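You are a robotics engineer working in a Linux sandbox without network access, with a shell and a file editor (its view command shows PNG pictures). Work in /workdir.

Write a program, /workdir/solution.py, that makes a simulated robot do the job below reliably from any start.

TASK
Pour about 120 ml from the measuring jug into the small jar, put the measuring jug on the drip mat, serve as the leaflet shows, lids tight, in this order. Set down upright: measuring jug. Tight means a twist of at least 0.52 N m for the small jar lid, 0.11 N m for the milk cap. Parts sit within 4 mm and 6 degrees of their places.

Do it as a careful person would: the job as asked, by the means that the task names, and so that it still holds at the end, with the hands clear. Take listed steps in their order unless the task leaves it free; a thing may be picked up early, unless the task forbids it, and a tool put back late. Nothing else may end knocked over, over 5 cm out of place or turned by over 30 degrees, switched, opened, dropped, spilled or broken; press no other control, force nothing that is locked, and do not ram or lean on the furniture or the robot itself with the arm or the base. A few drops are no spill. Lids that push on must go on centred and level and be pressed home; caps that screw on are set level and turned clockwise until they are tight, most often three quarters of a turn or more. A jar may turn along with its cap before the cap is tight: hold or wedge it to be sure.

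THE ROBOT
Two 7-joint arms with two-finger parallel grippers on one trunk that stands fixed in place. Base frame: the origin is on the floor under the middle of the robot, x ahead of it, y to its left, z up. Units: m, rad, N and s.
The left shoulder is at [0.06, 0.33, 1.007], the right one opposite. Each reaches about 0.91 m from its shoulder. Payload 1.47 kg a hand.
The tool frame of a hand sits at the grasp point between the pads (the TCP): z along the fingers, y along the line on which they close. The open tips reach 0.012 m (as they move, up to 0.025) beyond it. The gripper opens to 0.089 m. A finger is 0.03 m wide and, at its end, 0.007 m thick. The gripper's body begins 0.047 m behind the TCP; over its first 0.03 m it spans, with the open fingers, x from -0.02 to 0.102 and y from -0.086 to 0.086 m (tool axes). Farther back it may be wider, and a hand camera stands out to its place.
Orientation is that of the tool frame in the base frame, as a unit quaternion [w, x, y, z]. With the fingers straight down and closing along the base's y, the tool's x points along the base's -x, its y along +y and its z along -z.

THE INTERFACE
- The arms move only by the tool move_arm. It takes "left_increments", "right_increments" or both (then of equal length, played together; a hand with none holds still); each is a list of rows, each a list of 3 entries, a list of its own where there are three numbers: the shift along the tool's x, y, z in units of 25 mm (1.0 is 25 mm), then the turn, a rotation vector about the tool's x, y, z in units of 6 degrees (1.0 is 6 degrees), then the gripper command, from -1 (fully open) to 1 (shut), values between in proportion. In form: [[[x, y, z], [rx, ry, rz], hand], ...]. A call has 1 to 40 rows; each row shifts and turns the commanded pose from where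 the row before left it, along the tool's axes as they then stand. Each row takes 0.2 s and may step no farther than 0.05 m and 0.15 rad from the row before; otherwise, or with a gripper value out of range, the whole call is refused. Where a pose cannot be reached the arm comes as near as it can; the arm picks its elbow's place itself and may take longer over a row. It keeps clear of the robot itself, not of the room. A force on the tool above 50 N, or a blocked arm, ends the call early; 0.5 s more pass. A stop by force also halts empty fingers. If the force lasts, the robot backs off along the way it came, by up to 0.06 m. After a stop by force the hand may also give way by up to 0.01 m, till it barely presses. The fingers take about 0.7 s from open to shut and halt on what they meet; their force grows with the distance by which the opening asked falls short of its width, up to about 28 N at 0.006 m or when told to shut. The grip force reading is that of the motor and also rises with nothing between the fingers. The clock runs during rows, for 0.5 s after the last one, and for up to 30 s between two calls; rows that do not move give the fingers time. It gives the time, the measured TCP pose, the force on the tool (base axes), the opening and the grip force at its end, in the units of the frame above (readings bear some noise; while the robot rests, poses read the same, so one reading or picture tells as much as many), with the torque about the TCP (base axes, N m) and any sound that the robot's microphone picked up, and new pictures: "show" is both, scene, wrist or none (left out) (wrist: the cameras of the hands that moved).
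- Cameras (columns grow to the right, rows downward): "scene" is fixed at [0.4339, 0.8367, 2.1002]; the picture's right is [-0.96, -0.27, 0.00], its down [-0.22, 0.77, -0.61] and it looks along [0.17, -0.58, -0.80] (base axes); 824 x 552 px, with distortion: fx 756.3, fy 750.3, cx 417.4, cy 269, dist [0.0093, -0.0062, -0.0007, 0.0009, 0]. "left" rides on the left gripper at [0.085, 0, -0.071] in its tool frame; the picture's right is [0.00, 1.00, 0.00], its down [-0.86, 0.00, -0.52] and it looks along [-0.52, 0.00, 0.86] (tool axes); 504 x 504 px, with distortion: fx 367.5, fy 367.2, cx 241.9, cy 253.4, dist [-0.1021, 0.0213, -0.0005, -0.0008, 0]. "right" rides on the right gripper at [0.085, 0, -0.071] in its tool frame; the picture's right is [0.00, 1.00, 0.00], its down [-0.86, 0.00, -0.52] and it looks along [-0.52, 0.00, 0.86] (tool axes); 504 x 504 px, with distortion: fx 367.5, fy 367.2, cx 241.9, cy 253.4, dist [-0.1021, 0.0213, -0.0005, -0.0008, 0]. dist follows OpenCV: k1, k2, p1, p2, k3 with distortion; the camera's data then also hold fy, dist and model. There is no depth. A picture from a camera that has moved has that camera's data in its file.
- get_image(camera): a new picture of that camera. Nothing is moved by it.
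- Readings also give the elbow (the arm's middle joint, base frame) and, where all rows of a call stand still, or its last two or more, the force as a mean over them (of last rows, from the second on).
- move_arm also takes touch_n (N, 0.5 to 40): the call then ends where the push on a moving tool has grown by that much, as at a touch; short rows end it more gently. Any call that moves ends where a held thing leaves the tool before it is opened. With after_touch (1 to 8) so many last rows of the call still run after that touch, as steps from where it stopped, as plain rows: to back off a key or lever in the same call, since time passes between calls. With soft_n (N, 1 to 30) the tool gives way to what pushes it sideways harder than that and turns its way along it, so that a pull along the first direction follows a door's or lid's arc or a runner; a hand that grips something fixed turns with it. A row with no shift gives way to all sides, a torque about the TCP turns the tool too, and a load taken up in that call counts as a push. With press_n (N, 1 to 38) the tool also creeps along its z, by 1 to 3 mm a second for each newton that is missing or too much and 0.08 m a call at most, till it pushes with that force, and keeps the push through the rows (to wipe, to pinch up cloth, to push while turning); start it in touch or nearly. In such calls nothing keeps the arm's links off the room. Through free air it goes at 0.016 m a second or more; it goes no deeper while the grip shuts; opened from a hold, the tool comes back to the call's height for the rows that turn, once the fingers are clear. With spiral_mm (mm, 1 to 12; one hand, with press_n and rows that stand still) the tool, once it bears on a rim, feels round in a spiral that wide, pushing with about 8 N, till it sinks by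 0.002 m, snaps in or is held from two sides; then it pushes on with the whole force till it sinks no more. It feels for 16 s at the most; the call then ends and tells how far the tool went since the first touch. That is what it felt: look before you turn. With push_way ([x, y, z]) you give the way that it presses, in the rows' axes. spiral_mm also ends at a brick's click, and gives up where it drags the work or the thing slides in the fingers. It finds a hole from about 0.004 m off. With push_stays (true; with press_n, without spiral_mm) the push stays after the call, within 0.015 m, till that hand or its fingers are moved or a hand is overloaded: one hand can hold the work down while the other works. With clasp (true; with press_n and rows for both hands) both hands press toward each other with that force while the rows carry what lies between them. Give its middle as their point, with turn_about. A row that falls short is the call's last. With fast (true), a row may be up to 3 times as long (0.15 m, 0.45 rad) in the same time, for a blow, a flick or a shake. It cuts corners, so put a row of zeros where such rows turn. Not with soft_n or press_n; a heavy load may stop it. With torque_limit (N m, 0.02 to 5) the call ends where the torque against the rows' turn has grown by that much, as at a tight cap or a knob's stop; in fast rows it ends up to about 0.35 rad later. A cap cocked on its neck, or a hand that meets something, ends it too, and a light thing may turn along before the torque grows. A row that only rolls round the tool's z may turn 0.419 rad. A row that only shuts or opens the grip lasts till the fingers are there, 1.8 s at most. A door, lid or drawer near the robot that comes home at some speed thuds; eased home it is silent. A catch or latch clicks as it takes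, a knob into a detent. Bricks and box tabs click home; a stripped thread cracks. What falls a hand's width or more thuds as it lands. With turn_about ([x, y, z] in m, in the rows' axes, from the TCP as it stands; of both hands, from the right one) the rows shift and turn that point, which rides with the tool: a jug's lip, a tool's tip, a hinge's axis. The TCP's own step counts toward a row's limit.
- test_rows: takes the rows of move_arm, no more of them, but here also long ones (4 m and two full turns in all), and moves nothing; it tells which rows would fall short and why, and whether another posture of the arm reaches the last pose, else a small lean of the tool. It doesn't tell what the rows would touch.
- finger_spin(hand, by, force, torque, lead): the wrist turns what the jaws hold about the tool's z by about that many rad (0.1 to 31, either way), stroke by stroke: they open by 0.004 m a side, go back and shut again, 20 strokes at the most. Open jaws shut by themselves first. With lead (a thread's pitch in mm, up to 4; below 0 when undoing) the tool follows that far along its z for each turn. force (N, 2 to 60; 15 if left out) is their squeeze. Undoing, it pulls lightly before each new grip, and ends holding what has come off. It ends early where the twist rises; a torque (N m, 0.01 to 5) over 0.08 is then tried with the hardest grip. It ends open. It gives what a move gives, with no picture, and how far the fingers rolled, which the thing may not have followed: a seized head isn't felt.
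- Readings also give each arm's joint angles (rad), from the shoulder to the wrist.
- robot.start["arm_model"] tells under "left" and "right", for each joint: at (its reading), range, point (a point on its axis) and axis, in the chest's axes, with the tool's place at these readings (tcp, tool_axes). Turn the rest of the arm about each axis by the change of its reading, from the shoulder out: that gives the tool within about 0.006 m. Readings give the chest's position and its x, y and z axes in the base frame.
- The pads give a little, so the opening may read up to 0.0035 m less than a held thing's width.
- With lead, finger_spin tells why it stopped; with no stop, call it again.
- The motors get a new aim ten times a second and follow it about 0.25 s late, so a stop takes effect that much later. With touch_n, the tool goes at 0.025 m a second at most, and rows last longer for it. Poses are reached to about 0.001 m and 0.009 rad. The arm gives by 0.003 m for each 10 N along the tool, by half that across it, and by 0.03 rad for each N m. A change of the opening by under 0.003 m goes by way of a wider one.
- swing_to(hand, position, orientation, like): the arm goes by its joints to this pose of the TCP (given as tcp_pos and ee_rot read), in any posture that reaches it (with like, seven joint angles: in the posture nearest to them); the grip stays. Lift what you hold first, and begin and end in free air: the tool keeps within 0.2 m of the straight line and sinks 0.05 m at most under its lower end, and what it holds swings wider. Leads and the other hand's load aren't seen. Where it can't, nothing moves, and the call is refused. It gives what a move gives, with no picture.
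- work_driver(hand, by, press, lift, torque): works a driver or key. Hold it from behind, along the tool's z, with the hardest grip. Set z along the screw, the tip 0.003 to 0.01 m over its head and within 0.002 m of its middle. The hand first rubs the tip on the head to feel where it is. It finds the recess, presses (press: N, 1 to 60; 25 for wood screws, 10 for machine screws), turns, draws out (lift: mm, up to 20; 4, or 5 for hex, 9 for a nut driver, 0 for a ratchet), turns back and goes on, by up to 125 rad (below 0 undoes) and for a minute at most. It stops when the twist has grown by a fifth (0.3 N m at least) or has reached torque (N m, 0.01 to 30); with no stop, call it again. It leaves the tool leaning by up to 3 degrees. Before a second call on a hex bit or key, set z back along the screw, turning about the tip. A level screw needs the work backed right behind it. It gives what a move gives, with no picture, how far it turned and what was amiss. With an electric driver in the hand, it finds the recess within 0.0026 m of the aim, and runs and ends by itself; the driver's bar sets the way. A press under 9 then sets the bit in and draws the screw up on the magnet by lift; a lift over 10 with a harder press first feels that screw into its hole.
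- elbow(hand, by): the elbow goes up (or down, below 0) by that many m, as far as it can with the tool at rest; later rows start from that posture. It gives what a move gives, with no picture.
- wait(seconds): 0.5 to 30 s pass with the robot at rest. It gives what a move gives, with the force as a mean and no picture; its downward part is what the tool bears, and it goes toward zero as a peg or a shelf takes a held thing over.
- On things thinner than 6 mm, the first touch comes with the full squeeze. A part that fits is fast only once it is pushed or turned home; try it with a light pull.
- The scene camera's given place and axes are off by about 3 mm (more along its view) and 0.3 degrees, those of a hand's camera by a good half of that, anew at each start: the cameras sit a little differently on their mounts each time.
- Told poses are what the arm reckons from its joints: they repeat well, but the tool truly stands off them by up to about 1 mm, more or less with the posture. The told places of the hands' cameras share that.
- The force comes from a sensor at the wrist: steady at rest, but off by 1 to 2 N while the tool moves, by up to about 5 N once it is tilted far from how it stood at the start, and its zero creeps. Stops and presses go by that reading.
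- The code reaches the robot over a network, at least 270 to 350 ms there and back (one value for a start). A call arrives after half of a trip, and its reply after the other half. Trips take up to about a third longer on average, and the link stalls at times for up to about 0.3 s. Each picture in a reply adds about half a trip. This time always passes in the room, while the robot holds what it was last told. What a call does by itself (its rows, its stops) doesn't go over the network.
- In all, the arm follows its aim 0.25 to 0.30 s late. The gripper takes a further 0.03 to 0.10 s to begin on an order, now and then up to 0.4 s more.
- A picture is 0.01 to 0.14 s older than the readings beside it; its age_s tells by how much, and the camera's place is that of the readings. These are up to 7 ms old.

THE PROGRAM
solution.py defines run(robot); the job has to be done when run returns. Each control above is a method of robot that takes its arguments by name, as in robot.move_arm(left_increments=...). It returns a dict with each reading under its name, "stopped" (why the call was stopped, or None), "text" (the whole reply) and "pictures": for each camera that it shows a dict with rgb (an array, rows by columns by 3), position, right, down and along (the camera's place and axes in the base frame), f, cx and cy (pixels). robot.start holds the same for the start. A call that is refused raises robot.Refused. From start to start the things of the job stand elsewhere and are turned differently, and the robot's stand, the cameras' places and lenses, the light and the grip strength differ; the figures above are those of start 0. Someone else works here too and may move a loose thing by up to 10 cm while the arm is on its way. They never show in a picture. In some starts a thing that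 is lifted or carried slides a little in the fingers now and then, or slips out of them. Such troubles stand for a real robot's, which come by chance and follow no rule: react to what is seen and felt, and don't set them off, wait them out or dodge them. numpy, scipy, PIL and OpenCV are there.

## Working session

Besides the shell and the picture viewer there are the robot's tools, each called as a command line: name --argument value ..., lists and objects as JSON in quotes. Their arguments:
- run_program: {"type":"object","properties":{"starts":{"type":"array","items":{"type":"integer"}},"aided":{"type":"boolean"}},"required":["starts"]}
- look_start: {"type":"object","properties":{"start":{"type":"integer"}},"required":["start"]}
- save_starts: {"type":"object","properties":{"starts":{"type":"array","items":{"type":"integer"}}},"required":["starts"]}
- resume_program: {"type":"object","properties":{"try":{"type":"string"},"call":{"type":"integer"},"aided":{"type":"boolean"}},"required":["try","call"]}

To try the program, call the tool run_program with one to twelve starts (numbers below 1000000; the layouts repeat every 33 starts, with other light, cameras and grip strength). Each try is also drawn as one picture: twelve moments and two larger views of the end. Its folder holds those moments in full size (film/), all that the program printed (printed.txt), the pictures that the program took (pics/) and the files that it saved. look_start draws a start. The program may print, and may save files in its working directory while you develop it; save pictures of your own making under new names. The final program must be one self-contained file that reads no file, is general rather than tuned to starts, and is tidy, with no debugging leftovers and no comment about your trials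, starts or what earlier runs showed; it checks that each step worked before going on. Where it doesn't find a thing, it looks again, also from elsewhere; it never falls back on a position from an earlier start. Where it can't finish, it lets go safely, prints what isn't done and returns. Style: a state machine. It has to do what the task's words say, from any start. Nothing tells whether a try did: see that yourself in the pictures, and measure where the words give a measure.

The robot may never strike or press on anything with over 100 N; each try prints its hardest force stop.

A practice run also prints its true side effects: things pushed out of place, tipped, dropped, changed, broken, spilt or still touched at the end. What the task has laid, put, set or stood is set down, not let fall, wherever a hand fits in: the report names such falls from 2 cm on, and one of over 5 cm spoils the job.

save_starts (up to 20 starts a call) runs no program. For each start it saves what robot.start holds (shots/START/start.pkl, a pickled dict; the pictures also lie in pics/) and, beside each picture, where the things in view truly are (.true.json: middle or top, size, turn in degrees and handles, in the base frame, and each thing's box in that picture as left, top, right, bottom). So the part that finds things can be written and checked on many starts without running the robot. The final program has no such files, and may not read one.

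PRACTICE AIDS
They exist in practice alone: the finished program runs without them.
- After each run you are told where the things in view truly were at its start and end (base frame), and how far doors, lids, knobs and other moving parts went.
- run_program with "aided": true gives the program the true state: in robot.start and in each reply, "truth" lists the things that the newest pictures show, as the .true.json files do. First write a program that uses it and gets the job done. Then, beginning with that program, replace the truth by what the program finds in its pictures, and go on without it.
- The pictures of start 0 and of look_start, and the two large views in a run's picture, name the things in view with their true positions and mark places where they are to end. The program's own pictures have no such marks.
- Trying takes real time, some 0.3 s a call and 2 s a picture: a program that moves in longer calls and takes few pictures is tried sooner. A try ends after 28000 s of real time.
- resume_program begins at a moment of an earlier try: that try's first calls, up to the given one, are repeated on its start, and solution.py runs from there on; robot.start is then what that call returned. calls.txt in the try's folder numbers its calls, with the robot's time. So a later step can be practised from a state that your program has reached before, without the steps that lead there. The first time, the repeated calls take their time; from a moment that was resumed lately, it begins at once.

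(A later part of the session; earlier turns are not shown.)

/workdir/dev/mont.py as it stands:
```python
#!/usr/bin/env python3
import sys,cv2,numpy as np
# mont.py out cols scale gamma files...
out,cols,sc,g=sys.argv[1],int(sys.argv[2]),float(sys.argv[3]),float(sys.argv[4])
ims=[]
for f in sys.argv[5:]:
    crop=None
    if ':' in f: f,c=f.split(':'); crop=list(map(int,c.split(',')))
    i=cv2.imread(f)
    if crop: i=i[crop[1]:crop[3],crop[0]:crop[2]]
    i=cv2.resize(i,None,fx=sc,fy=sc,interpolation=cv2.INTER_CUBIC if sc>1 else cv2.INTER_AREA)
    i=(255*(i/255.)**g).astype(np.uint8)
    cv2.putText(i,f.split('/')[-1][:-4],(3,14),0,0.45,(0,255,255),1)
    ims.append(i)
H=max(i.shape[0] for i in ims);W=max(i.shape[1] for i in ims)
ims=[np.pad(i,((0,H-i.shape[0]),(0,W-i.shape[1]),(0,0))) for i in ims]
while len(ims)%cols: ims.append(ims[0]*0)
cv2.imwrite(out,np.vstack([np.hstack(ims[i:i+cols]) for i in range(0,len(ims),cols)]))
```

run_program --starts '[11,44,10,7,15]' --aided true

```text
start 11: the program ran to its end; ended at 66 s after 23 calls; force stops 0; side effects: none; picture: runs/006_start11/film.png
truly, at the start (base frame, m): measuring jug middle [0.738, 0.017, 0.961], turned 126.0 degrees; small jar middle [0.369, -0.162, 0.951], turned -6.0 degrees; drip mat middle [0.535, -0.053, 0.903], turned -91.0 degrees; little milk bottle middle [0.468, 0.484, 0.937], turned 103.0 degrees; syrup vial middle [0.442, -0.088, 0.914], turned -86.0 degrees; steel straw middle [0.43, 0.056, 0.988], turned -90.0 degrees; wooden stirrer middle [0.43, 0.016, 0.983], turned -90.0 degrees; order tag middle [0.43, 0.138, 0.931], turned -90.0 degrees; small jar lid middle [0.353, -0.16, 0.998], turned -6.0 degrees; milk cap middle [0.45, 0.199, 0.915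], turned -117.0 degrees; vial cork middle [0.32, 0.134, 0.91], turned -176.0 degrees; pump collar middle [0.36, -0.05, 0.909], turned -84.0 degrees; waffle heat dial middle [0.582, -0.169, 0.964], turned to 0.0 degrees (shut 0.0, open 210.0); garnish holder middle [0.43, 0.22, 0.915], turned -90.0 degrees; serving board middle [0.565, 0.18, 0.913], turned -90.0 degrees; waffle iron lid middle [0.761, -0.268, 1.127], turned to -0.0 degrees (shut 0.0, open 86.0)
truly, at the end (base frame, m): measuring jug middle [0.738, 0.017, 0.961], turned 126.0 degrees; small jar middle [0.38, -0.178, 0.951], turned -41.0 degrees; drip mat middle [0.535, -0.053, 0.903], turned -91.0 degrees; little milk bottle middle [0.468, 0.484, 0.937], turned 103.0 degrees; syrup vial middle [0.442, -0.088, 0.914], turned -86.0 degrees; steel straw middle [0.43, 0.056, 0.988], turned -90.0 degrees; wooden stirrer middle [0.43, 0.016, 0.983], turned -90.0 degrees; order tag middle [0.43, 0.138, 0.931], turned -90.0 degrees; small jar lid middle [0.368, -0.168, 0.998], turned -41.0 degrees; milk cap middle [0.45, 0.199, 0.915], turned -117.0 degrees; vial cork middle [0.32, 0.134, 0.91], turned -176.0 degrees; pump collar middle [0.36, -0.05, 0.909], turned -84.0 degrees; waffle heat dial middle [0.582, -0.169, 0.964], turned to 0.0 degrees (shut 0.0, open 210.0); top counter unit drawer middle [0.502, -0.299, 0.779], slid to 0.0 (shut 0.0, open 0.475); garnish holder middle [0.43, 0.22, 0.915], turned -90.0 degrees; serving board middle [0.565, 0.18, 0.913], turned -90.0 degrees
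truly, parts that move: waffle heat dial turns from 0 (shut) to 210 (open) degrees: 0 at the start, 0 to 0 on the way, 0 at the end; waffle iron lid turns from 0 (shut) to 86 (open) degrees: -0 at the start, -0 to -0 on the way, -0 at the end; top counter unit drawer slides from 0 (shut) to 475 (open) mm: 0 at the start, 0 to 0 on the way, 0 at the end
528, -0.1602, 1.0104] force=[-0.3, 0.5, 0.3] moment=[-0.04, -0.05, -0.01] width=0.0631 grasp_force=26.7 t=13.0 stop=None {}
turn tcp_pos=[0.3529, -0.1605, 1.0104] force=[-0.1, -0.2, -0.1] moment=[0.01, -0.04, -0.01] width=0.0631 grasp_force=26.8 t=14.2 stop=None {}
turn tcp_pos=[0.3529, -0.1602, 1.0104] force=[-0.2, -0.1, 0.2] moment=[-0.02, -0.06, -0.01] width=0.0631 grasp_force=26.8 t=15.3 stop=None {}
turn tcp_pos=[0.3528, -0.16, 1.0104] force=[-0.3, 0.4, 0.2] moment=[-0.02, -0.02, -0.01] width=0.0631 grasp_force=26.7 t=16.5 stop=None {}
   TRUE small jar ([0.369, -0.157, 0.951], 12.0, 0)
   TRUE small jar lid ([0.353, -0.16, 0.998], 12.0, 0)
turn tcp_pos=[0.3534, -0.1604, 1.0105] force=[0.2, 0.6, 0.0] moment=[-0.02, -0.07, 0.0] width=0.0631 grasp_force=26.6 t=19.0 stop=None {}
   TRUE small jar ([0.362, -0.147, 0.951], 60.0, 0)
   TRUE small jar lid ([0.354, -0.16, 0.998], 60.0, 0)
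spin tcp_pos=[0.3522, -0.1613, 1.0167] force=[-0.2, -0.2, -2.1] moment=[0.03, -0.03, 0.0] width=0.0631 grasp_force=26.7 t=28.1 stop=it has come off its thread and is still held {'fingers rolled': -2.496, 'strokes': 2} [0.574, -0.482, -0.038, 2.353, -0.023, 1.269, -2.756]
   TRUE small jar ([0.338, -0.168, 0.957], -157.0, 0)
   TRUE small jar lid ([0.352, -0.161, 1.004], -157.0, 0)
spin tcp_pos=[0.3513, -0.1629, 1.0227] force=[-0.2, 0.3, -2.1] moment=[-0.04, -0.02, 0.0] width=0.064 grasp_force=26.3 t=44.6 stop=it has come off its thread and is still held {'fingers rolled': -2.112, 'strokes': 2} [0.618, -0.492, -0.077, 2.344, -0.044, 1.285, -2.737]
   TRUE small jar ([0.363, -0.172, 0.957], -38.0, 1)
   TRUE small jar lid ([0.351, -0.163, 1.004], -38.0, 1)
spin tcp_pos=[0.3517, -0.1625, 1.0347] force=[-0.2, 0.4, 0.1] moment=[-0.05, -0.03, 0.0] width=0.0 grasp_force=21.6 t=61.9 stop=the grip shut on nothing {'fingers rolled': 0.0, 'strokes': 0} [0.222, -0.504, 0.239, 2.304, 0.119, 1.332, -0.782]
   TRUE small jar ([0.38, -0.178, 0.951], -41.0, 0)
   TRUE small jar lid ([0.368, -0.168, 0.998], -41.0, 0)
grip tcp_pos=[0.3517, -0.1625, 1.0348] force=[-0.2, 0.2, 0.0] moment=[-0.04, -0.03, 0.0] width=0.0 grasp_force=21.8 t=63.8 stop=None {}
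right err [-0.3 -0.7 -0.7] 0.23 t 64.9 [0.222, -0.497, 0.243, 2.306, 0.12, 1.323, -0.778] [-0.2, 0.2, 0.1]
tcp_pos=[0.3527, -0.1607, 1.0323] force=[-0.2, 0.2, 0.1] moment=[-0.03, -0.02, 0.01] width=0.0 grasp_force=22.1 t=64.9 stop=None {}
   TRUE small jar ([0.38, -0.178, 0.951], -41.0, 0)
   TRUE small jar lid ([0.368, -0.168, 0.998], -41.0, 0)

start 44: the program ran to its end; ended at 79 s after 23 calls; force stops 0; side effects: cb jar/cap is still touched; picture: runs/006_start44/film.png
truly, at the start (base frame, m): measuring jug middle [0.738, 0.017, 0.961], turned 126.0 degrees; small jar middle [0.369, -0.162, 0.951], turned -6.0 degrees; drip mat middle [0.535, -0.053, 0.903], turned -91.0 degrees; little milk bottle middle [0.468, 0.485, 0.937], turned 103.0 degrees; syrup vial middle [0.442, -0.088, 0.914], turned -86.0 degrees; steel straw middle [0.43, 0.056, 0.988], turned -90.0 degrees; wooden stirrer middle [0.43, 0.016, 0.983], turned -90.0 degrees; order tag middle [0.43, 0.138, 0.931], turned -90.0 degrees; small jar lid middle [0.353, -0.16, 0.998], turned -6.0 degrees; milk cap middle [0.45, 0.199, 0.915], turned -117.0 degrees; vial cork middle [0.32, 0.134, 0.91], turned -176.0 degrees; pump collar middle [0.36, -0.05, 0.909], turned -84.0 degrees; waffle heat dial middle [0.582, -0.169, 0.964], turned to 0.0 degrees (shut 0.0, open 210.0); garnish holder middle [0.43, 0.22, 0.915], turned -90.0 degrees; waffle iron lid middle [0.761, -0.268, 1.127], turned to -0.0 degrees (shut 0.0, open 86.0)
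truly, at the end (base frame, m): measuring jug middle [0.738, 0.017, 0.961], turned 126.0 degrees; small jar middle [0.345, -0.148, 0.977], turned 126.0 degrees; drip mat middle [0.535, -0.053, 0.903], turned -91.0 degrees; little milk bottle middle [0.468, 0.485, 0.937], turned 103.0 degrees; syrup vial middle [0.442, -0.088, 0.914], turned -86.0 degrees; steel straw middle [0.43, 0.056, 0.988], turned -90.0 degrees; wooden stirrer middle [0.43, 0.016, 0.983], turned -90.0 degrees; order tag middle [0.43, 0.138, 0.931], turned -90.0 degrees; small jar lid middle [0.354, -0.161, 1.024], turned 126.0 degrees; milk cap middle [0.45, 0.199, 0.915], turned -117.0 degrees; vial cork middle [0.32, 0.134, 0.91], turned -176.0 degrees; pump collar middle [0.36, -0.05, 0.909], turned -84.0 degrees; waffle heat dial middle [0.582, -0.169, 0.964], turned to 0.0 degrees (shut 0.0, open 210.0); top counter unit drawer middle [0.502, -0.299, 0.779], slid to 0.0 (shut 0.0, open 0.475); garnish holder middle [0.43, 0.22, 0.915], turned -90.0 degrees; serving board middle [0.565, 0.18, 0.913], turned -90.0 degrees
truly, parts that move: waffle heat dial turns from 0 (shut) to 210 (open) degrees: 0 at the start, 0 to 0 on the way, 0 at the end; waffle iron lid turns from 0 (shut) to 86 (open) degrees: -0 at the start, -0 to -0 on the way, -0 at the end; top counter unit drawer slides from 0 (shut) to 475 (open) mm: 0 at the start, 0 to 0 on the way, 0 at the end
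28 grasp_force=26.4 t=11.1 stop=None {}
turn tcp_pos=[0.355, -0.1592, 0.9971] force=[0.5, -2.0, 14.9] moment=[-0.11, 0.12, -0.11] width=0.0624 grasp_force=26.5 t=12.2 stop=None {}
turn tcp_pos=[0.3556, -0.1591, 0.9969] force=[-4.1, -3.3, 28.3] moment=[-0.31, 0.2, -0.35] width=0.0624 grasp_force=26.5 t=13.2 stop=None {}
turn tcp_pos=[0.3561, -0.1589, 0.9968] force=[-2.6, -2.4, 29.3] moment=[-0.13, 0.13, -0.36] width=0.0624 grasp_force=26.9 t=14.3 stop=None {}
turn tcp_pos=[0.3567, -0.1585, 0.997] force=[-2.2, -2.6, 30.1] moment=[-0.15, 0.13, -0.31] width=0.0624 grasp_force=27.0 t=15.4 stop=None {}
   TRUE small jar ([0.372, -0.157, 0.951], 8.0, 0)
   TRUE small jar lid ([0.357, -0.159, 0.998], 8.0, 0)
turn tcp_pos=[0.3574, -0.1566, 0.9966] force=[-0.9, 0.2, 30.2] moment=[0.12, 0.11, -0.37] width=0.0628 grasp_force=26.6 t=17.6 stop=None {}
   TRUE small jar ([0.367, -0.144, 0.951], 56.0, 0)
   TRUE small jar lid ([0.358, -0.157, 0.998], 56.0, 0)
spin tcp_pos=[0.3545, -0.1575, 1.0021] force=[0.2, 0.0, -2.4] moment=[0.01, 0.02, 0.0] width=0.0624 grasp_force=27.0 t=26.5 stop=it has come off its thread and is still held {'fingers rolled': -2.496, 'strokes': 2} [0.576, -0.45, -0.047, 2.368, -0.009, 1.236, -2.756]
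   TRUE small jar ([0.341, -0.163, 0.956], -161.0, 0)
   TRUE small jar lid ([0.356, -0.158, 1.004], -161.0, 0)
spin tcp_pos=[0.3543, -0.1583, 1.0039] force=[0.0, 0.2, 0.0] moment=[-0.02, 0.0, -0.01] width=0.0776 grasp_force=0.0 t=55.6 stop=None {'fingers rolled': -2.496, 'strokes': 3} [0.506, -0.449, 0.012, 2.36, 0.017, 1.248, -2.129]
   TRUE small jar ([0.365, -0.161, 0.951], -17.0, 0)
   TRUE small jar lid ([0.35, -0.156, 0.998], -17.0, 0)
spin tcp_pos=[0.3547, -0.1581, 1.0065] force=[0.0, 0.0, -0.2] moment=[0.0, 0.0, 0.01] width=0.0776 grasp_force=0.0 t=74.6 stop=None {'fingers rolled': -2.496, 'strokes': 2} [0.606, -0.44, -0.068, 2.346, -0.028, 1.262, -2.478]
   TRUE small jar ([0.347, -0.145, 0.951], 126.0, 0)
   TRUE small jar lid ([0.356, -0.158, 0.998], 126.0, 0)
grip tcp_pos=[0.3548, -0.1579, 1.0067] force=[0.0, 0.6, -0.2] moment=[-0.06, -0.02, 0.01] width=0.064 grasp_force=28.1 t=77.3 stop=None {}
right err [ 0.1 -0.1 -0.8] 0.11 t 78.3 [0.606, -0.456, -0.066, 2.283, -0.028, 1.34, -2.477] [0.0, 0.3, -1.8]
tcp_pos=[0.3531, -0.1601, 1.0322] force=[0.0, 0.3, -1.8] moment=[-0.05, -0.02, 0.01] width=0.064 grasp_force=27.8 t=78.3 stop=None {}
   TRUE small jar ([0.345, -0.148, 0.977], 126.0, 0)
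   TRUE small jar lid ([0.354, -0.16, 1.024], 126.0, 0)

start 10: the program ran to its end; ended at 33 s after 20 calls; force stops 0; side effects: jug is still touched; picture: runs/006_start10/film.png
truly, at the start (base frame, m): measuring jug middle [0.824, 0.113, 0.961], turned -165.0 degrees; small jar middle [0.511, -0.285, 0.951], turned 177.0 degrees; drip mat middle [0.53, -0.13, 0.903], turned 72.0 degrees; little milk bottle middle [0.571, 0.405, 0.937], turned 120.0 degrees; syrup vial middle [0.469, 0.404, 0.939], turned 86.0 degrees; steel straw middle [0.48, 0.056, 0.988], turned -90.0 degrees; wooden stirrer middle [0.48, 0.016, 0.983], turned -90.0 degrees; order tag middle [0.48, 0.138, 0.931], turned -90.0 degrees; small jar lid middle [0.526, -0.286, 0.998], turned 177.0 degrees; milk cap middle [0.563, 0.543, 0.907], turned -123.0 degrees; vial cork middle [0.392, 0.408, 0.91], turned 24.0 degrees; pump collar middle [0.41, -0.05, 0.909], turned -84.0 degrees; garnish holder middle [0.48, 0.22, 0.915], turned -90.0 degrees; waffle heat dial middle [0.632, -0.169, 0.964], turned to 0.0 degrees (shut 0.0, open 210.0)
truly, at the end (base frame, m): measuring jug middle [0.778, 0.108, 1.013], turned -165.0 degrees; small jar middle [0.511, -0.285, 0.951], turned 177.0 degrees; drip mat middle [0.53, -0.13, 0.903], turned 72.0 degrees; little milk bottle middle [0.573, 0.405, 0.937], turned 125.0 degrees; syrup vial middle [0.461, 0.404, 0.939], turned 92.0 degrees; steel straw middle [0.48, 0.056, 0.988], turned -90.0 degrees; wooden stirrer middle [0.479, 0.016, 0.983], turned -90.0 degrees; order tag middle [0.48, 0.138, 0.931], turned -90.0 degrees; small jar lid middle [0.526, -0.286, 0.998], turned 177.0 degrees; milk cap middle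 [0.563, 0.543, 0.907], turned -123.0 degrees; vial cork middle [0.392, 0.408, 0.91], turned 24.0 degrees; serving board middle [0.615, 0.18, 0.913], turned -90.0 degrees; leaflet middle [1.007, 0.16, 1.045], turned -92.0 degrees; waffle heat dial middle [0.632, -0.169, 0.964], turned to 0.0 degrees (shut 0.0, open 210.0); garnish holder middle [0.48, 0.22, 0.915], turned -90.0 degrees; pump collar middle [0.41, -0.05, 0.909], turned -84.0 degrees
truly, parts that move: waffle heat dial turns from 0 (shut) to 210 (open) degrees: 0 at the start, 0 to 0 on the way, 0 at the end; blender speed dial turns from 0 (shut) to 120 (open) degrees: 0 at the start, 0 to 0 on the way, 0 at the end
/workdir/runs/006_start10
left err [-0.2 -0.1  1.6] 0.37 t 5.7 [0.641, 0.482, -0.447, 2.096, -0.113, -0.723, 0.274] [-0.2, -0.2, 1.1]
STOP stopped in row 6 (left hand): the arm was blocked (forearm on something outside); the commanded pose is now the measured one
left err [-11.1 -13.5  13.5] 10.97 t 9.7 [-0.946, 1.381, 1.436, 1.808, -0.546, 0.024, -0.883] [-0.3, -0.3, 0.0]
left err [-0.7 -0.2 -2.6] 0.79 t 13.0 [0.094, 0.593, 0.227, 1.438, -0.12, 0.178, -0.019] [-0.1, -0.1, 0.1]
left err [ 0.9 -0.5 -0. ] 0.41 t 15.3 [1.251, 0.642, -1.007, 1.749, -0.403, 0.284, 1.168] [0.2, -0.3, 0.1]
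left err [-0.4 -0.5  0.7] 0.1 t 17.1 [1.045, 0.77, -0.874, 1.597, -0.333, 0.255, 1.119] [0.0, -0.5, 0.6]
grip tcp_pos=[0.7732, 0.0985, 0.9737] force=[0.0, 0.1, -0.9] moment=[-0.04, 0.08, 0.02] width=0.0096 grasp_force=27.8 t=19.6 stop=None {'stops so far': 1}
   TRUE measuring jug ([0.824, 0.112, 0.961], -165.0, 0)
tcp_pos=[0.7733, 0.0983, 0.9739] force=[-0.2, 0.1, -1.7] moment=[-0.07, 0.11, -0.04] width=0.0096 grasp_force=27.5 t=22.0 stop=None {'stops so far': 1}
left err [-0.6 -0.3  0.8] 0.46 t 23.7 [1.051, 0.723, -0.878, 1.576, -0.339, 0.304, 1.084] [0.1, 0.1, -1.7]
   TRUE measuring jug ([0.823, 0.112, 0.993], -165.0, 0)
tcp_pos=[0.7725, 0.0989, 1.0046] force=[0.1, -0.2, -1.5] moment=[-0.05, 0.15, 0.01] width=0.0096 grasp_force=28.3 t=26.1 stop=None {'stops so far': 1}
tcp_pos=[0.7725, 0.0989, 1.0046] force=[-0.1, 0.0, -1.6] moment=[-0.05, 0.12, -0.02] width=0.0096 grasp_force=28.1 t=27.9 stop=None {'stops so far': 1}
tcp_pos=[0.7725, 0.0989, 1.0046] force=[0.1, -0.2, -1.7] moment=[-0.04, 0.13, 0.0] width=0.0096 grasp_force=28.0 t=29.8 stop=None {'stops so far': 1}
   TRUE measuring jug ([0.823, 0.112, 0.993], -165.0, 0)
left err [-0.3 -0.3  0.3] 0.09 t 32.6 [0.585, 0.766, -0.417, 0.833, 0.101, 1.286, 0.567] [0.1, -0.1, -1.8]
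   TRUE measuring jug ([0.778, 0.108, 1.013], -165.0, 35)
tcp_pos=[0.7427, 0.0987, 1.0543] force=[0.1, -0.1, -1.8] moment=[-0.02, 0.07, -0.01] width=0.0096 grasp_force=27.8 t=32.6 stop=None {'stops so far': 1}

start 7: the program ran to its end; ended at 29 s after 18 calls; force stops 0; side effects: none; picture: runs/006_start7/film.png
truly, at the start (base frame, m): measuring jug middle [0.632, 0.32, 0.961], turned -53.0 degrees; small jar middle [0.457, -0.282, 0.951], turned 13.0 degrees; drip mat middle [0.814, -0.042, 0.903], turned -31.0 degrees; little milk bottle middle [0.48, 0.389, 0.937], turned -47.0 degrees; syrup vial middle [0.421, -0.063, 0.931], turned -48.0 degrees; steel straw middle [0.496, -0.074, 0.988], turned -89.0 degrees; wooden stirrer middle [0.497, -0.114, 0.983], turned -89.0 degrees; order tag middle [0.495, 0.008, 0.931], turned -89.0 degrees; small jar lid middle [0.442, -0.286, 0.998], turned 13.0 degrees; milk cap middle [0.4, 0.019, 0.907], turned 153.0 degrees; vial cork middle [0.422, 0.182, 0.91], turned -161.0 degrees; pump collar middle [0.41, -0.15, 0.909], turned -84.0 degrees; waffle heat dial middle [0.632, -0.269, 0.964], turned to 0.0 degrees (shut 0.0, open 210.0); garnish holder middle [0.493, 0.09, 0.915], turned -89.0 degrees
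truly, at the end (base frame, m): measuring jug middle [0.632, 0.32, 0.961], turned -53.0 degrees; small jar middle [0.457, -0.282, 0.951], turned 13.0 degrees; drip mat middle [0.814, -0.042, 0.903], turned -31.0 degrees; little milk bottle middle [0.48, 0.387, 0.937], turned -59.0 degrees; syrup vial middle [0.421, -0.063, 0.931], turned -48.0 degrees; steel straw middle [0.496, -0.075, 0.988], turned -89.0 degrees; wooden stirrer middle [0.497, -0.115, 0.983], turned -89.0 degrees; order tag middle [0.495, 0.007, 0.931], turned -89.0 degrees; small jar lid middle [0.442, -0.286, 0.998], turned 13.0 degrees; milk cap middle [0.4, 0.019, 0.907], turned 153.0 degrees; vial cork middle [0.422, 0.182, 0.91], turned -161.0 degrees; serving board middle [0.615, 0.08, 0.913], turned -90.0 degrees; garnish holder middle [0.494, 0.089, 0.915], turned -89.0 degrees; pump collar middle [0.41, -0.15, 0.909], turned -84.0 degrees; waffle heat dial middle [0.632, -0.269, 0.964], turned to 0.0 degrees (shut 0.0, open 210.0); blender speed dial middle [0.75, 0.421, 1.066], turned to 0.0 degrees (shut 0.0, open 120.0)
truly, parts that move: waffle heat dial turns from 0 (shut) to 210 (open) degrees: 0 at the start, 0 to 0 on the way, 0 at the end; blender speed dial turns from 0 (shut) to 120 (open) degrees: 0 at the start, 0 to 0 on the way, 0 at the end; drive coupling turns from 0 (shut) to 360 (open) degrees: 0 at the start, 0 to 0 on the way, 0 at the end; frothing disc turns from 0 (shut) to 360 (open) degrees: 0 at the start, 0 to 0 on the way, 0 at the end; pulse key slides from 0 (shut) to 2 (open) mm: -0 at the start, -0 to -0 on the way, -0 at the end
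/workdir/runs/006_start7
left err [-0.   0.7  1. ] 0.17 t 5.8 [0.96, -0.305, -0.843, 2.075, -0.394, 0.756, 0.295] [0.4, 0.2, 0.1]
left err [ 0.7 -0.1  0.1] 0.28 t 8.6 [0.585, -0.173, -0.087, 2.416, -1.557, 1.033, 2.162] [-0.5, -0.9, 0.6]
left err [ 0.3 -1.3  1.6] 0.48 t 10.8 [0.634, 0.18, -0.005, 2.471, -1.868, 1.503, 2.676] [0.1, -0.5, 5.1]
left err [-0.7  0.  -1.9] 0.65 t 13.7 [0.508, -0.475, -0.532, 2.567, -2.744, 0.272, 2.534] [0.9, -0.4, 0.3]
left err [-2.5 -6.1 17.3] 3.71 t 16.2 [1.4, -1.482, -1.625, 2.063, -3.025, -0.372, 1.503] [-3.9, -2.1, 43.1]
left err [ -7.4   9.9 -18.2] 3.86 t 20.3 [-0.517, -0.311, 0.394, 1.908, -2.85, -0.775, 2.916] [0.5, -0.1, 0.1]
left err [-8.5 23.9 -2.8] 1.08 t 22.7 [-2.171, -1.016, 1.161, 0.871, -1.749, -1.656, 3.068] [0.7, 0.5, 0.3]
left err [ 0.4 -1.5  0.2] 0.18 t 25.7 [-2.042, -0.899, 1.504, 1.607, -1.763, -1.346, 2.025] [0.6, 0.4, -0.1]
left err [-0.3  1.4 -0.1] 0.27 t 27.9 [-2.307, -0.995, 1.768, 1.042, -1.656, -1.52, 1.922] [1.1, 0.7, -0.5]

start 15: the program ran to its end; ended at 47 s after 32 calls; force stops 2, the hardest at 72 N; side effects: none; picture: runs/006_start15/film.png
truly, at the start (base frame, m): measuring jug middle [0.817, 0.146, 0.961], turned -55.0 degrees; small jar middle [0.446, -0.304, 0.951], turned 119.0 degrees; drip mat middle [0.569, -0.139, 0.903], turned 179.0 degrees; little milk bottle middle [0.409, 0.326, 0.937], turned 118.0 degrees; syrup vial middle [0.408, 0.199, 0.931], turned -154.0 degrees; steel straw middle [0.497, -0.009, 0.988], turned -91.0 degrees; wooden stirrer middle [0.496, -0.049, 0.983], turned -91.0 degrees; order tag middle [0.498, 0.073, 0.931], turned -91.0 degrees; small jar lid middle [0.454, -0.317, 0.998], turned 119.0 degrees; milk cap middle [0.43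, -0.028, 0.907], turned 9.0 degrees; vial cork middle [0.397, 0.112, 0.91], turned -26.0 degrees; pump collar middle [0.41, -0.1, 0.909], turned -84.0 degrees; waffle heat dial middle [0.632, -0.219, 0.964], turned to 0.0 degrees (shut 0.0, open 210.0); garnish holder middle [0.499, 0.155, 0.915], turned -91.0 degrees
truly, at the end (base frame, m): measuring jug middle [0.817, 0.146, 0.961], turned -55.0 degrees; small jar middle [0.446, -0.304, 0.951], turned 119.0 degrees; drip mat middle [0.569, -0.139, 0.903], turned 179.0 degrees; little milk bottle middle [0.409, 0.326, 0.937], turned 118.0 degrees; syrup vial middle [0.408, 0.199, 0.931], turned -154.0 degrees; steel straw middle [0.503, -0.008, 0.988], turned -91.0 degrees; wooden stirrer middle [0.496, -0.049, 0.983], turned -91.0 degrees; order tag middle [0.498, 0.073, 0.931], turned -91.0 degrees; small jar lid middle [0.454, -0.317, 0.998], turned 119.0 degrees; milk cap middle [0.43, -0.028, 0.907], turned 9.0 degrees; vial cork middle [0.397, 0.112, 0.91], turned -26.0 degrees; pump collar middle [0.404, -0.108, 0.909], turned -85.0 degrees; top counter unit drawer middle [0.552, -0.349, 0.779], slid to 0.0 (shut 0.0, open 0.475); waffle heat dial middle [0.632, -0.219, 0.964], turned to 0.0 degrees (shut 0.0, open 210.0); garnish holder middle [0.499, 0.155, 0.915], turned -91.0 degrees; serving board middle [0.615, 0.13, 0.913], turned -90.0 degrees
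truly, parts that move: waffle heat dial turns from 0 (shut) to 210 (open) degrees: 0 at the start, 0 to 0 on the way, 0 at the end; blender speed dial turns from 0 (shut) to 120 (open) degrees: 0 at the start, 0 to 0 on the way, 0 at the end; top counter unit drawer slides from 0 (shut) to 475 (open) mm: 0 at the start, 0 to 0 on the way, 0 at the end; second counter unit drawer slides from 0 (shut) to 475 (open) mm: 0 at the start, 0 to 0 on the way, 0 at the end
/workdir/runs/006_start15
left err [-0.  -0.2 -0.4] 0.18 t 6.4 [0.913, -1.754, -0.901, 2.719, -0.913, 1.309, -0.141] [0.1, 0.2, 0.0]
left err [ 0.  -0.1  0.9] 0.48 t 8.7 [0.169, -1.897, -1.881, 3.032, -1.08, 0.866, -0.845] [0.1, 0.4, -0.5]
left err [ 0.5  0.4 -0.2] 0.25 t 11.0 [0.712, -1.51, -0.885, 2.747, -0.693, 1.094, -0.325] [0.2, 0.1, -0.2]
left err [ 0.5 -0.4 -1. ] 0.27 t 13.9 [1.18, -1.396, -1.004, 2.623, -0.644, 1.07, -0.546] [-0.2, 0.5, -0.1]
STOP stopped in row 4 (left hand): the force on the tool passed its limit at 72 N (the readings are from after the stop); the commanded pose is now the measured one
left err [ 1.1  0.4 29.5] 7.58 t 16.1 [0.937, -1.717, -1.51, 2.838, -0.808, 0.805, -0.909] [-0.6, -0.2, 2.6]
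left err [0.4 1.  0.5] 1.25 t 18.2 [1.175, -1.403, -1.009, 2.621, -0.634, 1.066, -0.548] [-0.2, 0.3, -0.3]
left err [ 0.5  0.6 -0.2] 0.42 t 20.9 [1.316, -1.237, -1.009, 2.728, -0.703, 0.806, -0.363] [-0.2, 0.3, -0.1]
STOP stopped in row 5 (left hand): the force on the tool passed its limit at 56 N (the readings are from after the stop); the commanded pose is now the measured one
left err [ 5.7 -1.1 47.6] 11.34 t 23.1 [1.187, -1.405, -1.466, 2.936, -0.96, 0.398, -0.637] [0.1, 0.6, -0.5]
left err [-0.2 -0.1  0.3] 0.57 t 25.1 [1.311, -1.236, -1.007, 2.731, -0.695, 0.799, -0.356] [-0.1, 0.6, -0.3]
left err [ 1.3 -0.1 -0.1] 0.56 t 28.7 [0.703, -1.054, -0.314, 2.512, -0.641, 1.066, 0.604] [0.1, 0.3, -0.2]
right err [-0.4  0.4 -0.5] 0.39 t 35.3 [1.445, -0.883, -0.899, 2.897, -2.787, 0.787, 2.236] [-0.8, 0.7, -0.3]
right err [ 1.5 -1.1  0.1] 0.55 t 37.2 [2.086, -0.398, -1.356, 2.471, -2.78, 0.534, 2.477] [0.2, -0.5, -0.3]
right err [0.4 0.6 3.1] 0.79 t 39.2 [1.508, -0.623, -1.0, 2.747, -2.634, 0.354, 2.161] [0.3, 1.6, 4.3]
right err [ 1.5  0.6 -2.1] 0.85 t 42.7 [0.831, -1.094, -0.19, 2.531, -0.635, 1.189, 0.784] [-0.3, -0.4, 0.4]
right err [ 1.2  0.2 -0.4] 0.38 t 44.3 [0.904, -1.447, -0.785, 2.698, -0.855, 1.059, 0.093] [0.2, -0.3, 0.0]
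right err [ 4.5  1.9 18.4] 7.97 t 46.6 [0.223, -1.88, -1.747, 3.156, -1.34, 0.677, -0.407] [-0.5, -0.1, -0.5]
```

```bash
cd /workdir; for d in runs/006*; do echo $d $(ls $d/pics | grep png | grep -v 000_); done
```

```text
runs/006_start10 004_left.png 006_left.png 010_left.png 014_left.png 017_left.png 022_scene.png 024_left.png
runs/006_start11 002_right.png 006_right.png 014_scene.png 016_scene.png 019_scene.png 022_scene.png 025_scene.png 028_scene.png
runs/006_start15 004_left.png 006_left.png 008_left.png 011_left.png 013_left.png 015_left.png 018_left.png 020_left.png 022_left.png 028_right.png 030_right.png 032_right.png 036_right.png 038_right.png
runs/006_start44 002_right.png 006_right.png 014_scene.png 016_scene.png 019_scene.png 022_scene.png 025_scene.png 028_scene.png
runs/006_start7 004_left.png 006_left.png 009_left.png 011_left.png 014_left.png 018_left.png 020_left.png 023_left.png
```

```bash
cd /workdir
P=runs/006_start10/pics; Q=runs/006_start7/pics; dev/mont.py tmp/a.png 3 1.1 0.7 $P/004_left.png $P/006_left.png $P/010_left.png $P/017_left.png $P/024_left.png $Q/004_left.png $Q/006_left.png $Q/009_left.png $Q/011_left.png
```

```text
(no output)
```

View /workdir/tmp/a.png

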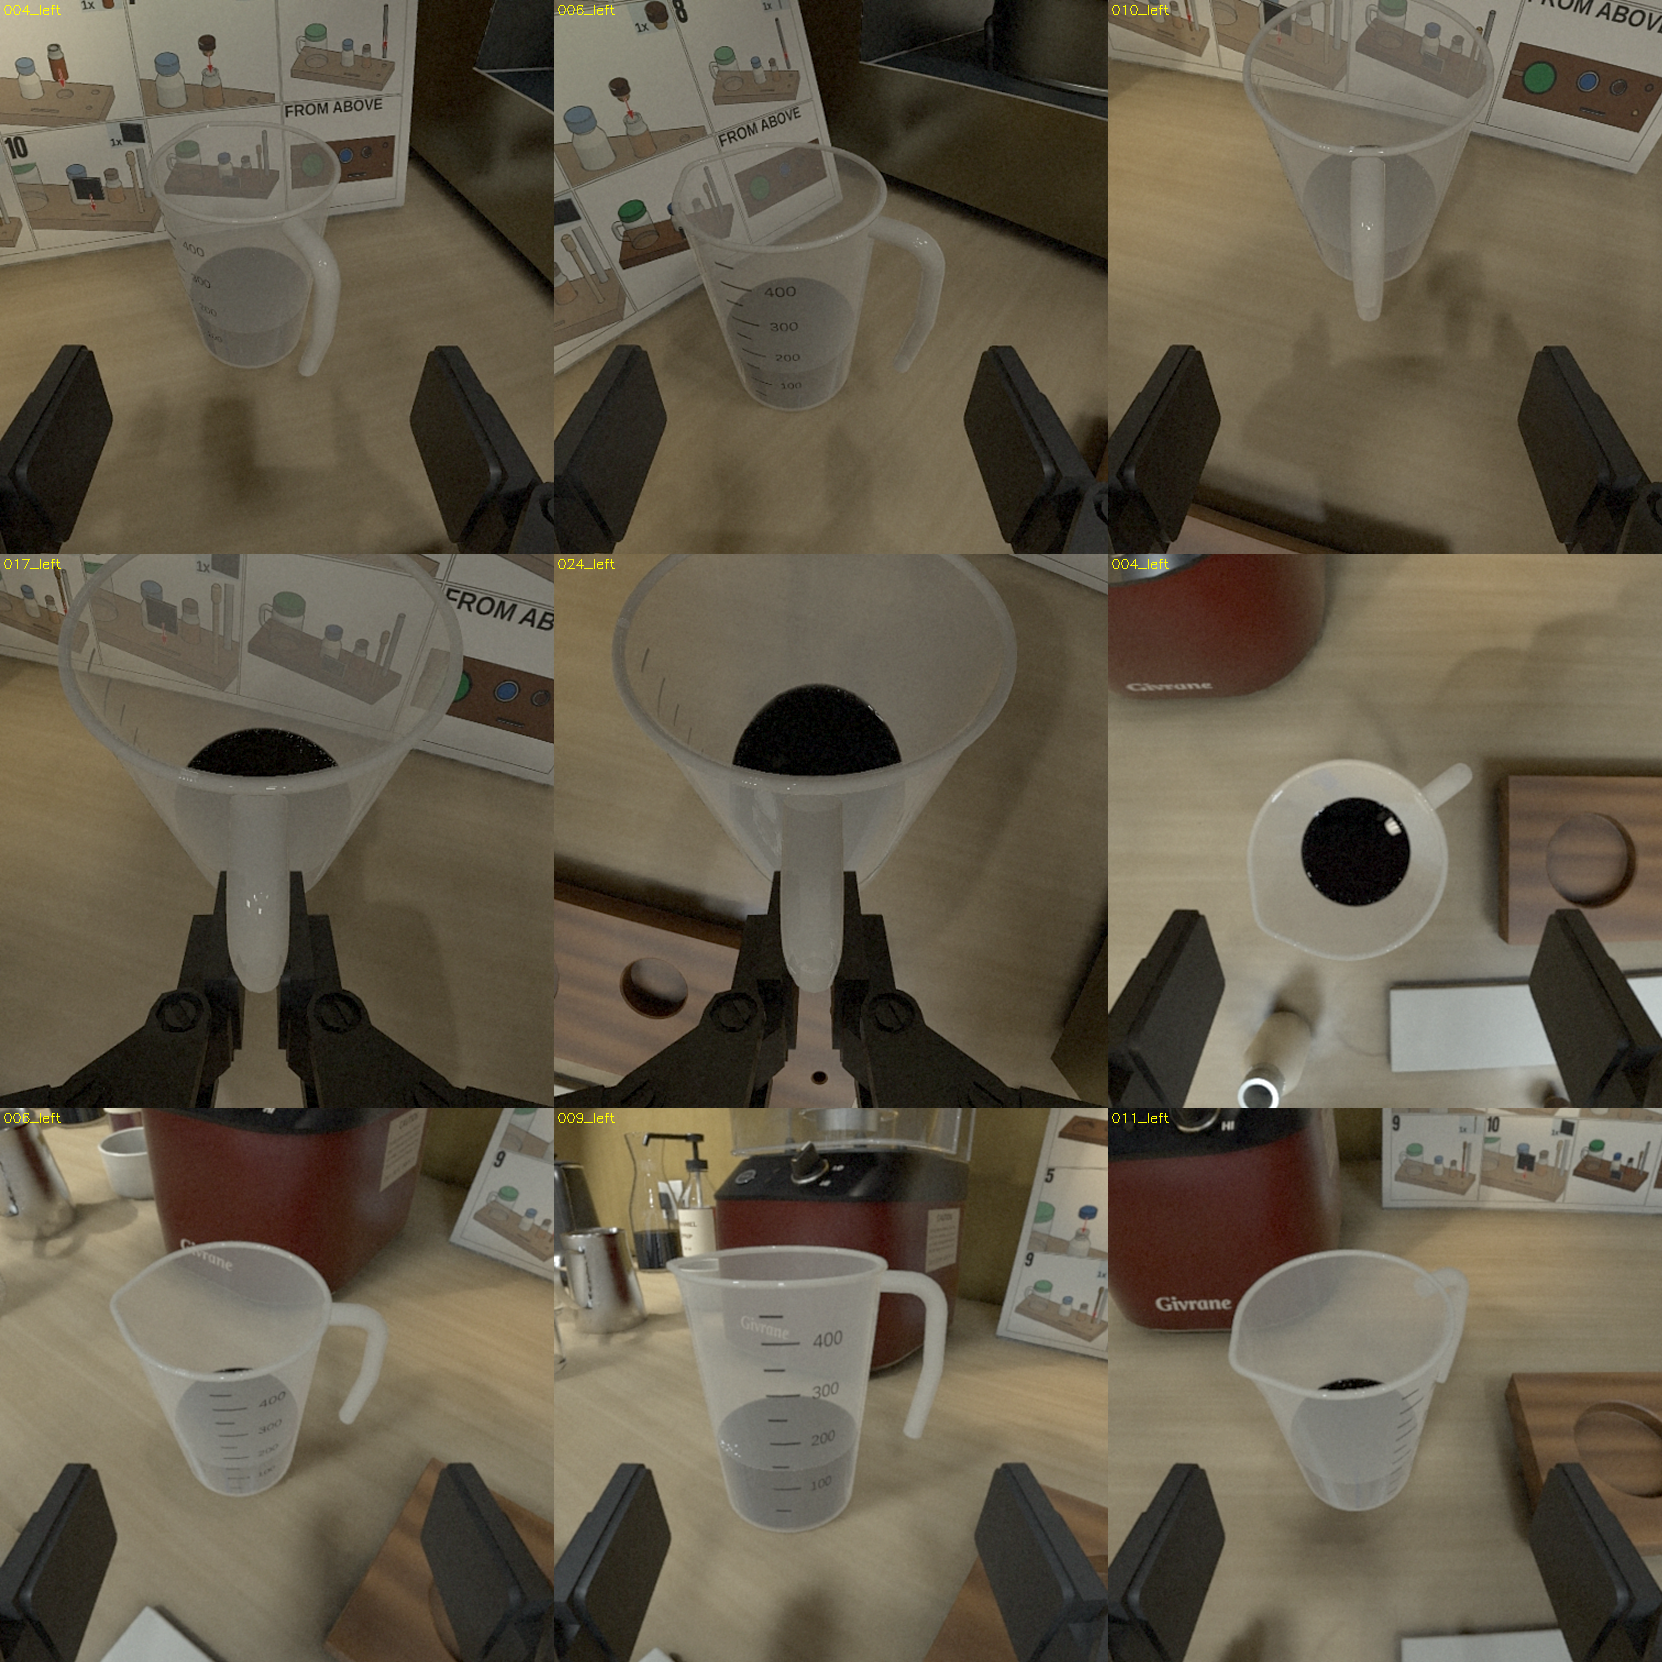

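```bash
cd /workdir && P=runs/006_start15/pics; Q=runs/006_start7/pics; dev/mont.py tmp/a.png 3 1.1 0.7 $P/006_left.png $P/013_left.png $P/020_left.png $P/028_right.png $P/030_right.png $P/032_right.png $P/036_right.png $P/038_right.png $Q/018_left.png
```

```text
(no output)
```

View /workdir/tmp/a.png

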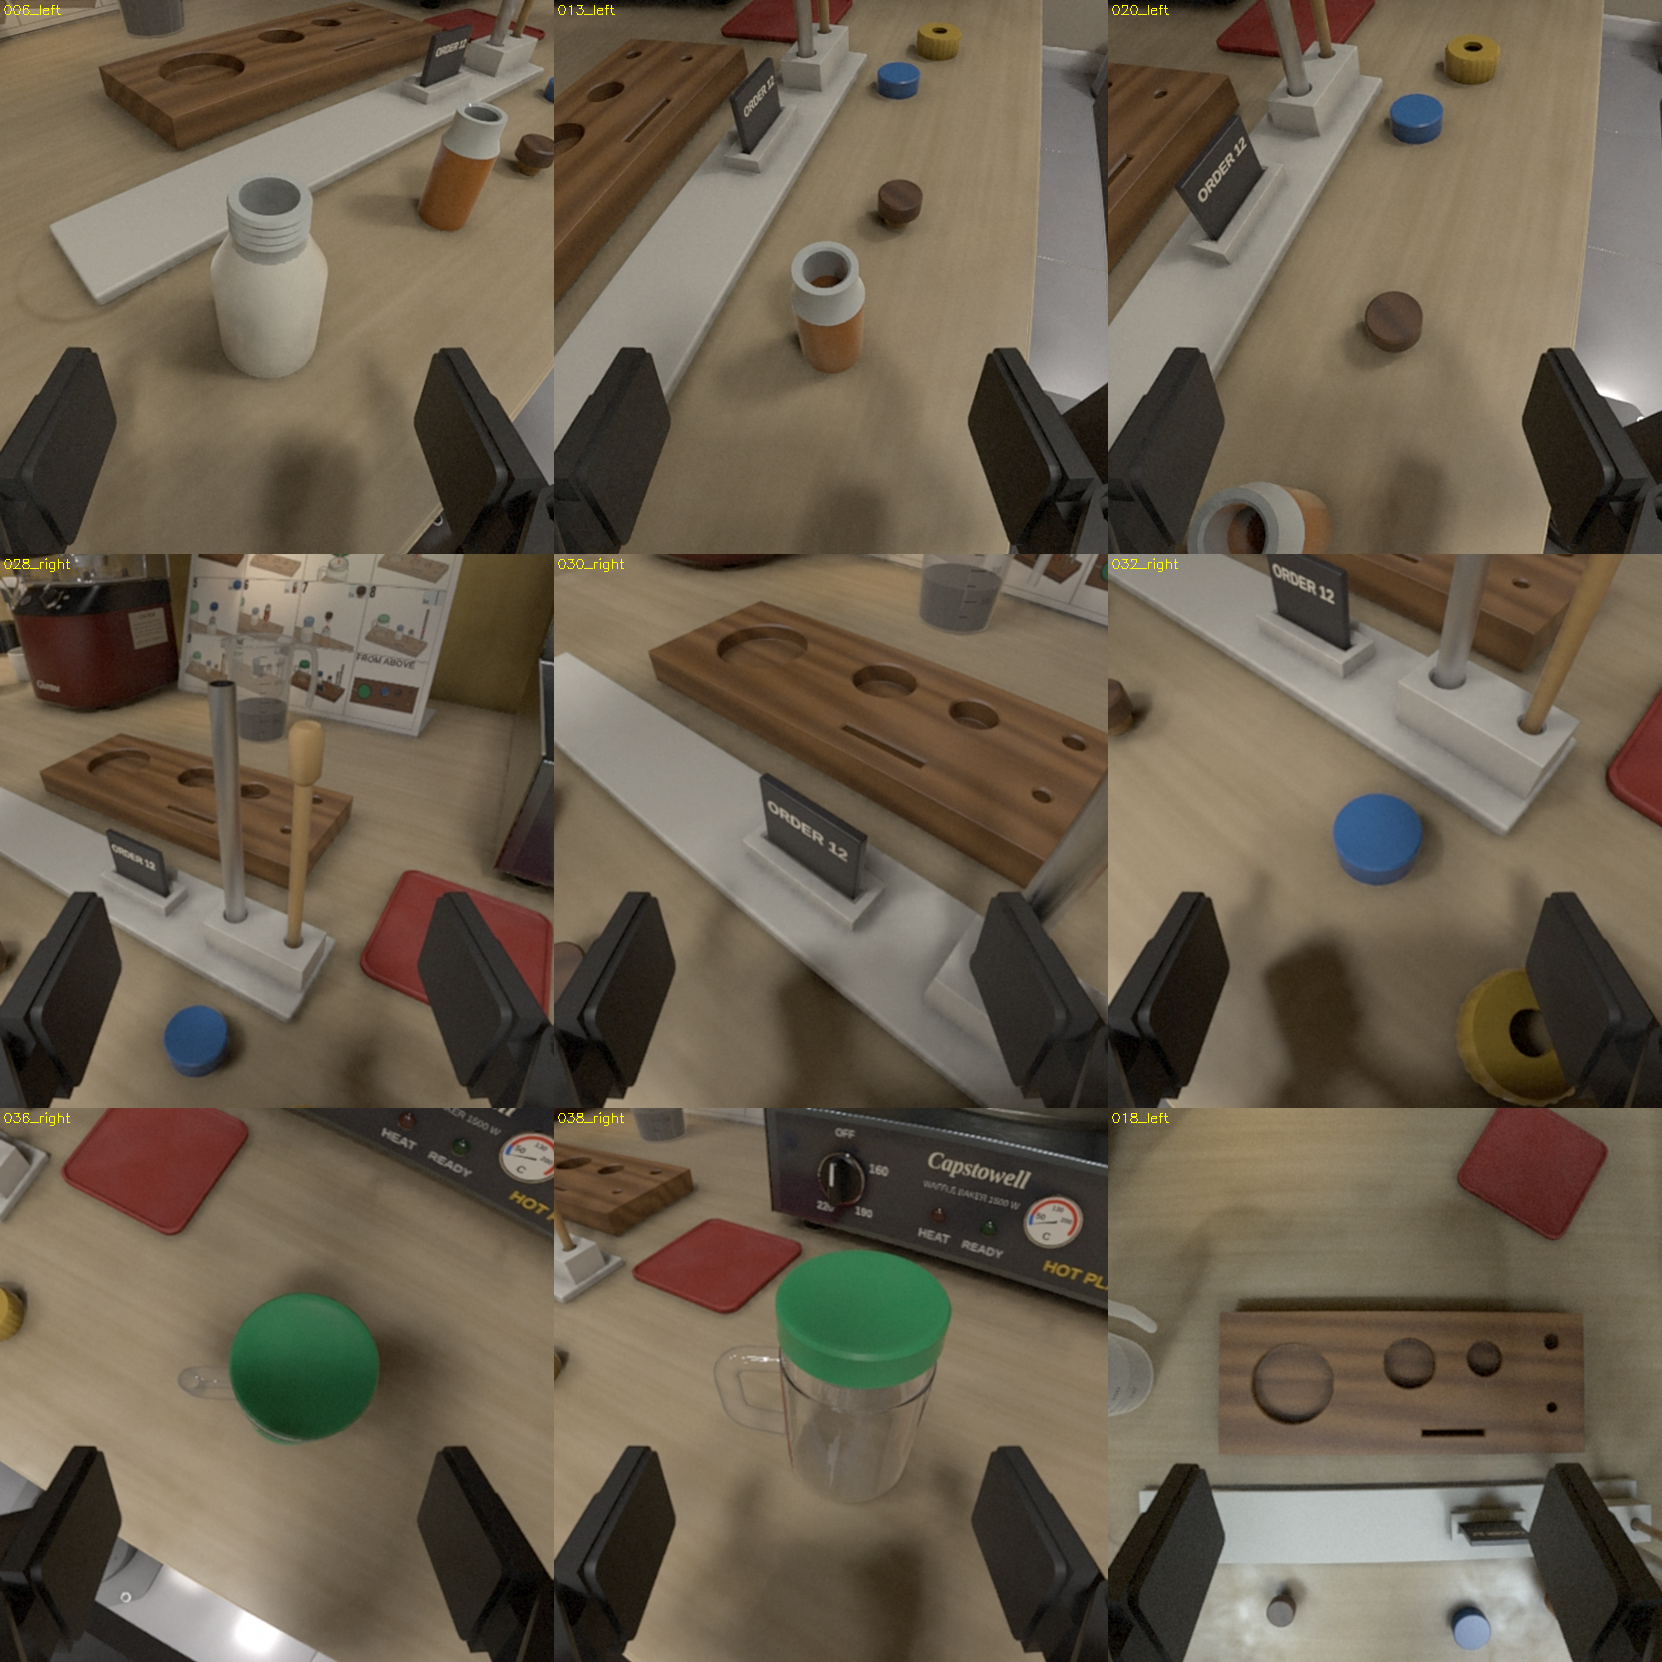

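```bash
cd /workdir && cat > dev/pic.py <<'E'
import json,cv2,numpy as np
def load(f):
    f=f.replace('.png','')
    d=json.load(open(f+'.json')); d={k:(np.array(v) if isinstance(v,list) else v) for k,v in d.items()}
    d['rgb']=cv2.imread(f+'.png')[:,:,::-1].copy(); return d
def proj(c,P):
    P=np.asarray(P,float); d=P-c['position']; z=d@c['along']; x=d@c['right']/z; y=d@c['down']/z
    k1,k2,p1,p2,k3=c['dist']; r=x*x+y*y; f=1+k1*r+k2*r*r
    return np.stack([c['f']*(x*f+2*p1*x*y+p2*(r+2*x*x))+c['cx'],c['fy']*(y*f+p1*(r+2*y*y)+2*p2*x*y)+c['cy']],-1)
def rect(c,o,u,v,ur,vr,s=4,g=0.7,grid=10):
    # u to the right, v up; ranges in mm
    U,V=np.meshgrid(np.arange(ur[0],ur[1],1/s),np.arange(vr[1],vr[0],-1/s))
    P=np.array(o)+U[...,None]*np.array(u)/1000+V[...,None]*np.array(v)/1000
    m=proj(c,P).astype(np.float32)
    im=cv2.remap(c['rgb'][:,:,::-1].copy(),m[...,0],m[...,1],cv2.INTER_CUBIC); im=(255*(im/255.)**g).astype(np.uint8)
    for a in range(-500,500,grid):
        for b in range(-500,500,grid):
            cv2.circle(im,(int((a-ur[0])*s),int((vr[1]-b)*s)),1 if a and b else 2,(0,255,255),-1)
        if a%(2*grid)==0:
            cv2.putText(im,str(a),(int((a-ur[0])*s)-8,12),0,.35,(0,255,0)); cv2.putText(im,str(a),(0,int((vr[1]-a)*s)+4),0,.35,(0,255,0))
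    return im
E
cat > tmp/k.py <<'E'
import sys;sys.path.insert(0,'dev')
from pic import *
a=rect(load('runs/006_start7/pics/018_left'),[.615,.08,.926],[0,-1,0],[1,0,0],(-160,160),(-65,65),4)
b=rect(load('runs/003_start0/pics/002_left'),[.715,.08,.926],[0,-1,0],[1,0,0],(-160,160),(-65,65),4)
y=np.radians(-53);u=np.array([np.cos(y),np.sin(y),0])
c=rect(load('runs/006_start7/pics/009_left'),[.632,.32,.9],u,[0,0,1],(-70,70),(-10,130),4)
y=np.radians(119);u=np.array([np.cos(y),np.sin(y),0])
d=rect(load('runs/006_start15/pics/038_right'),[.454,-.317,.9],-u,[0,0,1],(-70,20),(-10,130),4)
e=rect(load('runs/006_start7/pics/004_left'),[.632-.0048,.32+.0064,1.022],[0,-1,0],[1,0,0],(-45,45),(-70,70),4)
cv2.imwrite('tmp/a.png',np.vstack([a,b,np.hstack([c,d,e])]))
E
python3 tmp/k.py
```

```text
(no output)
```

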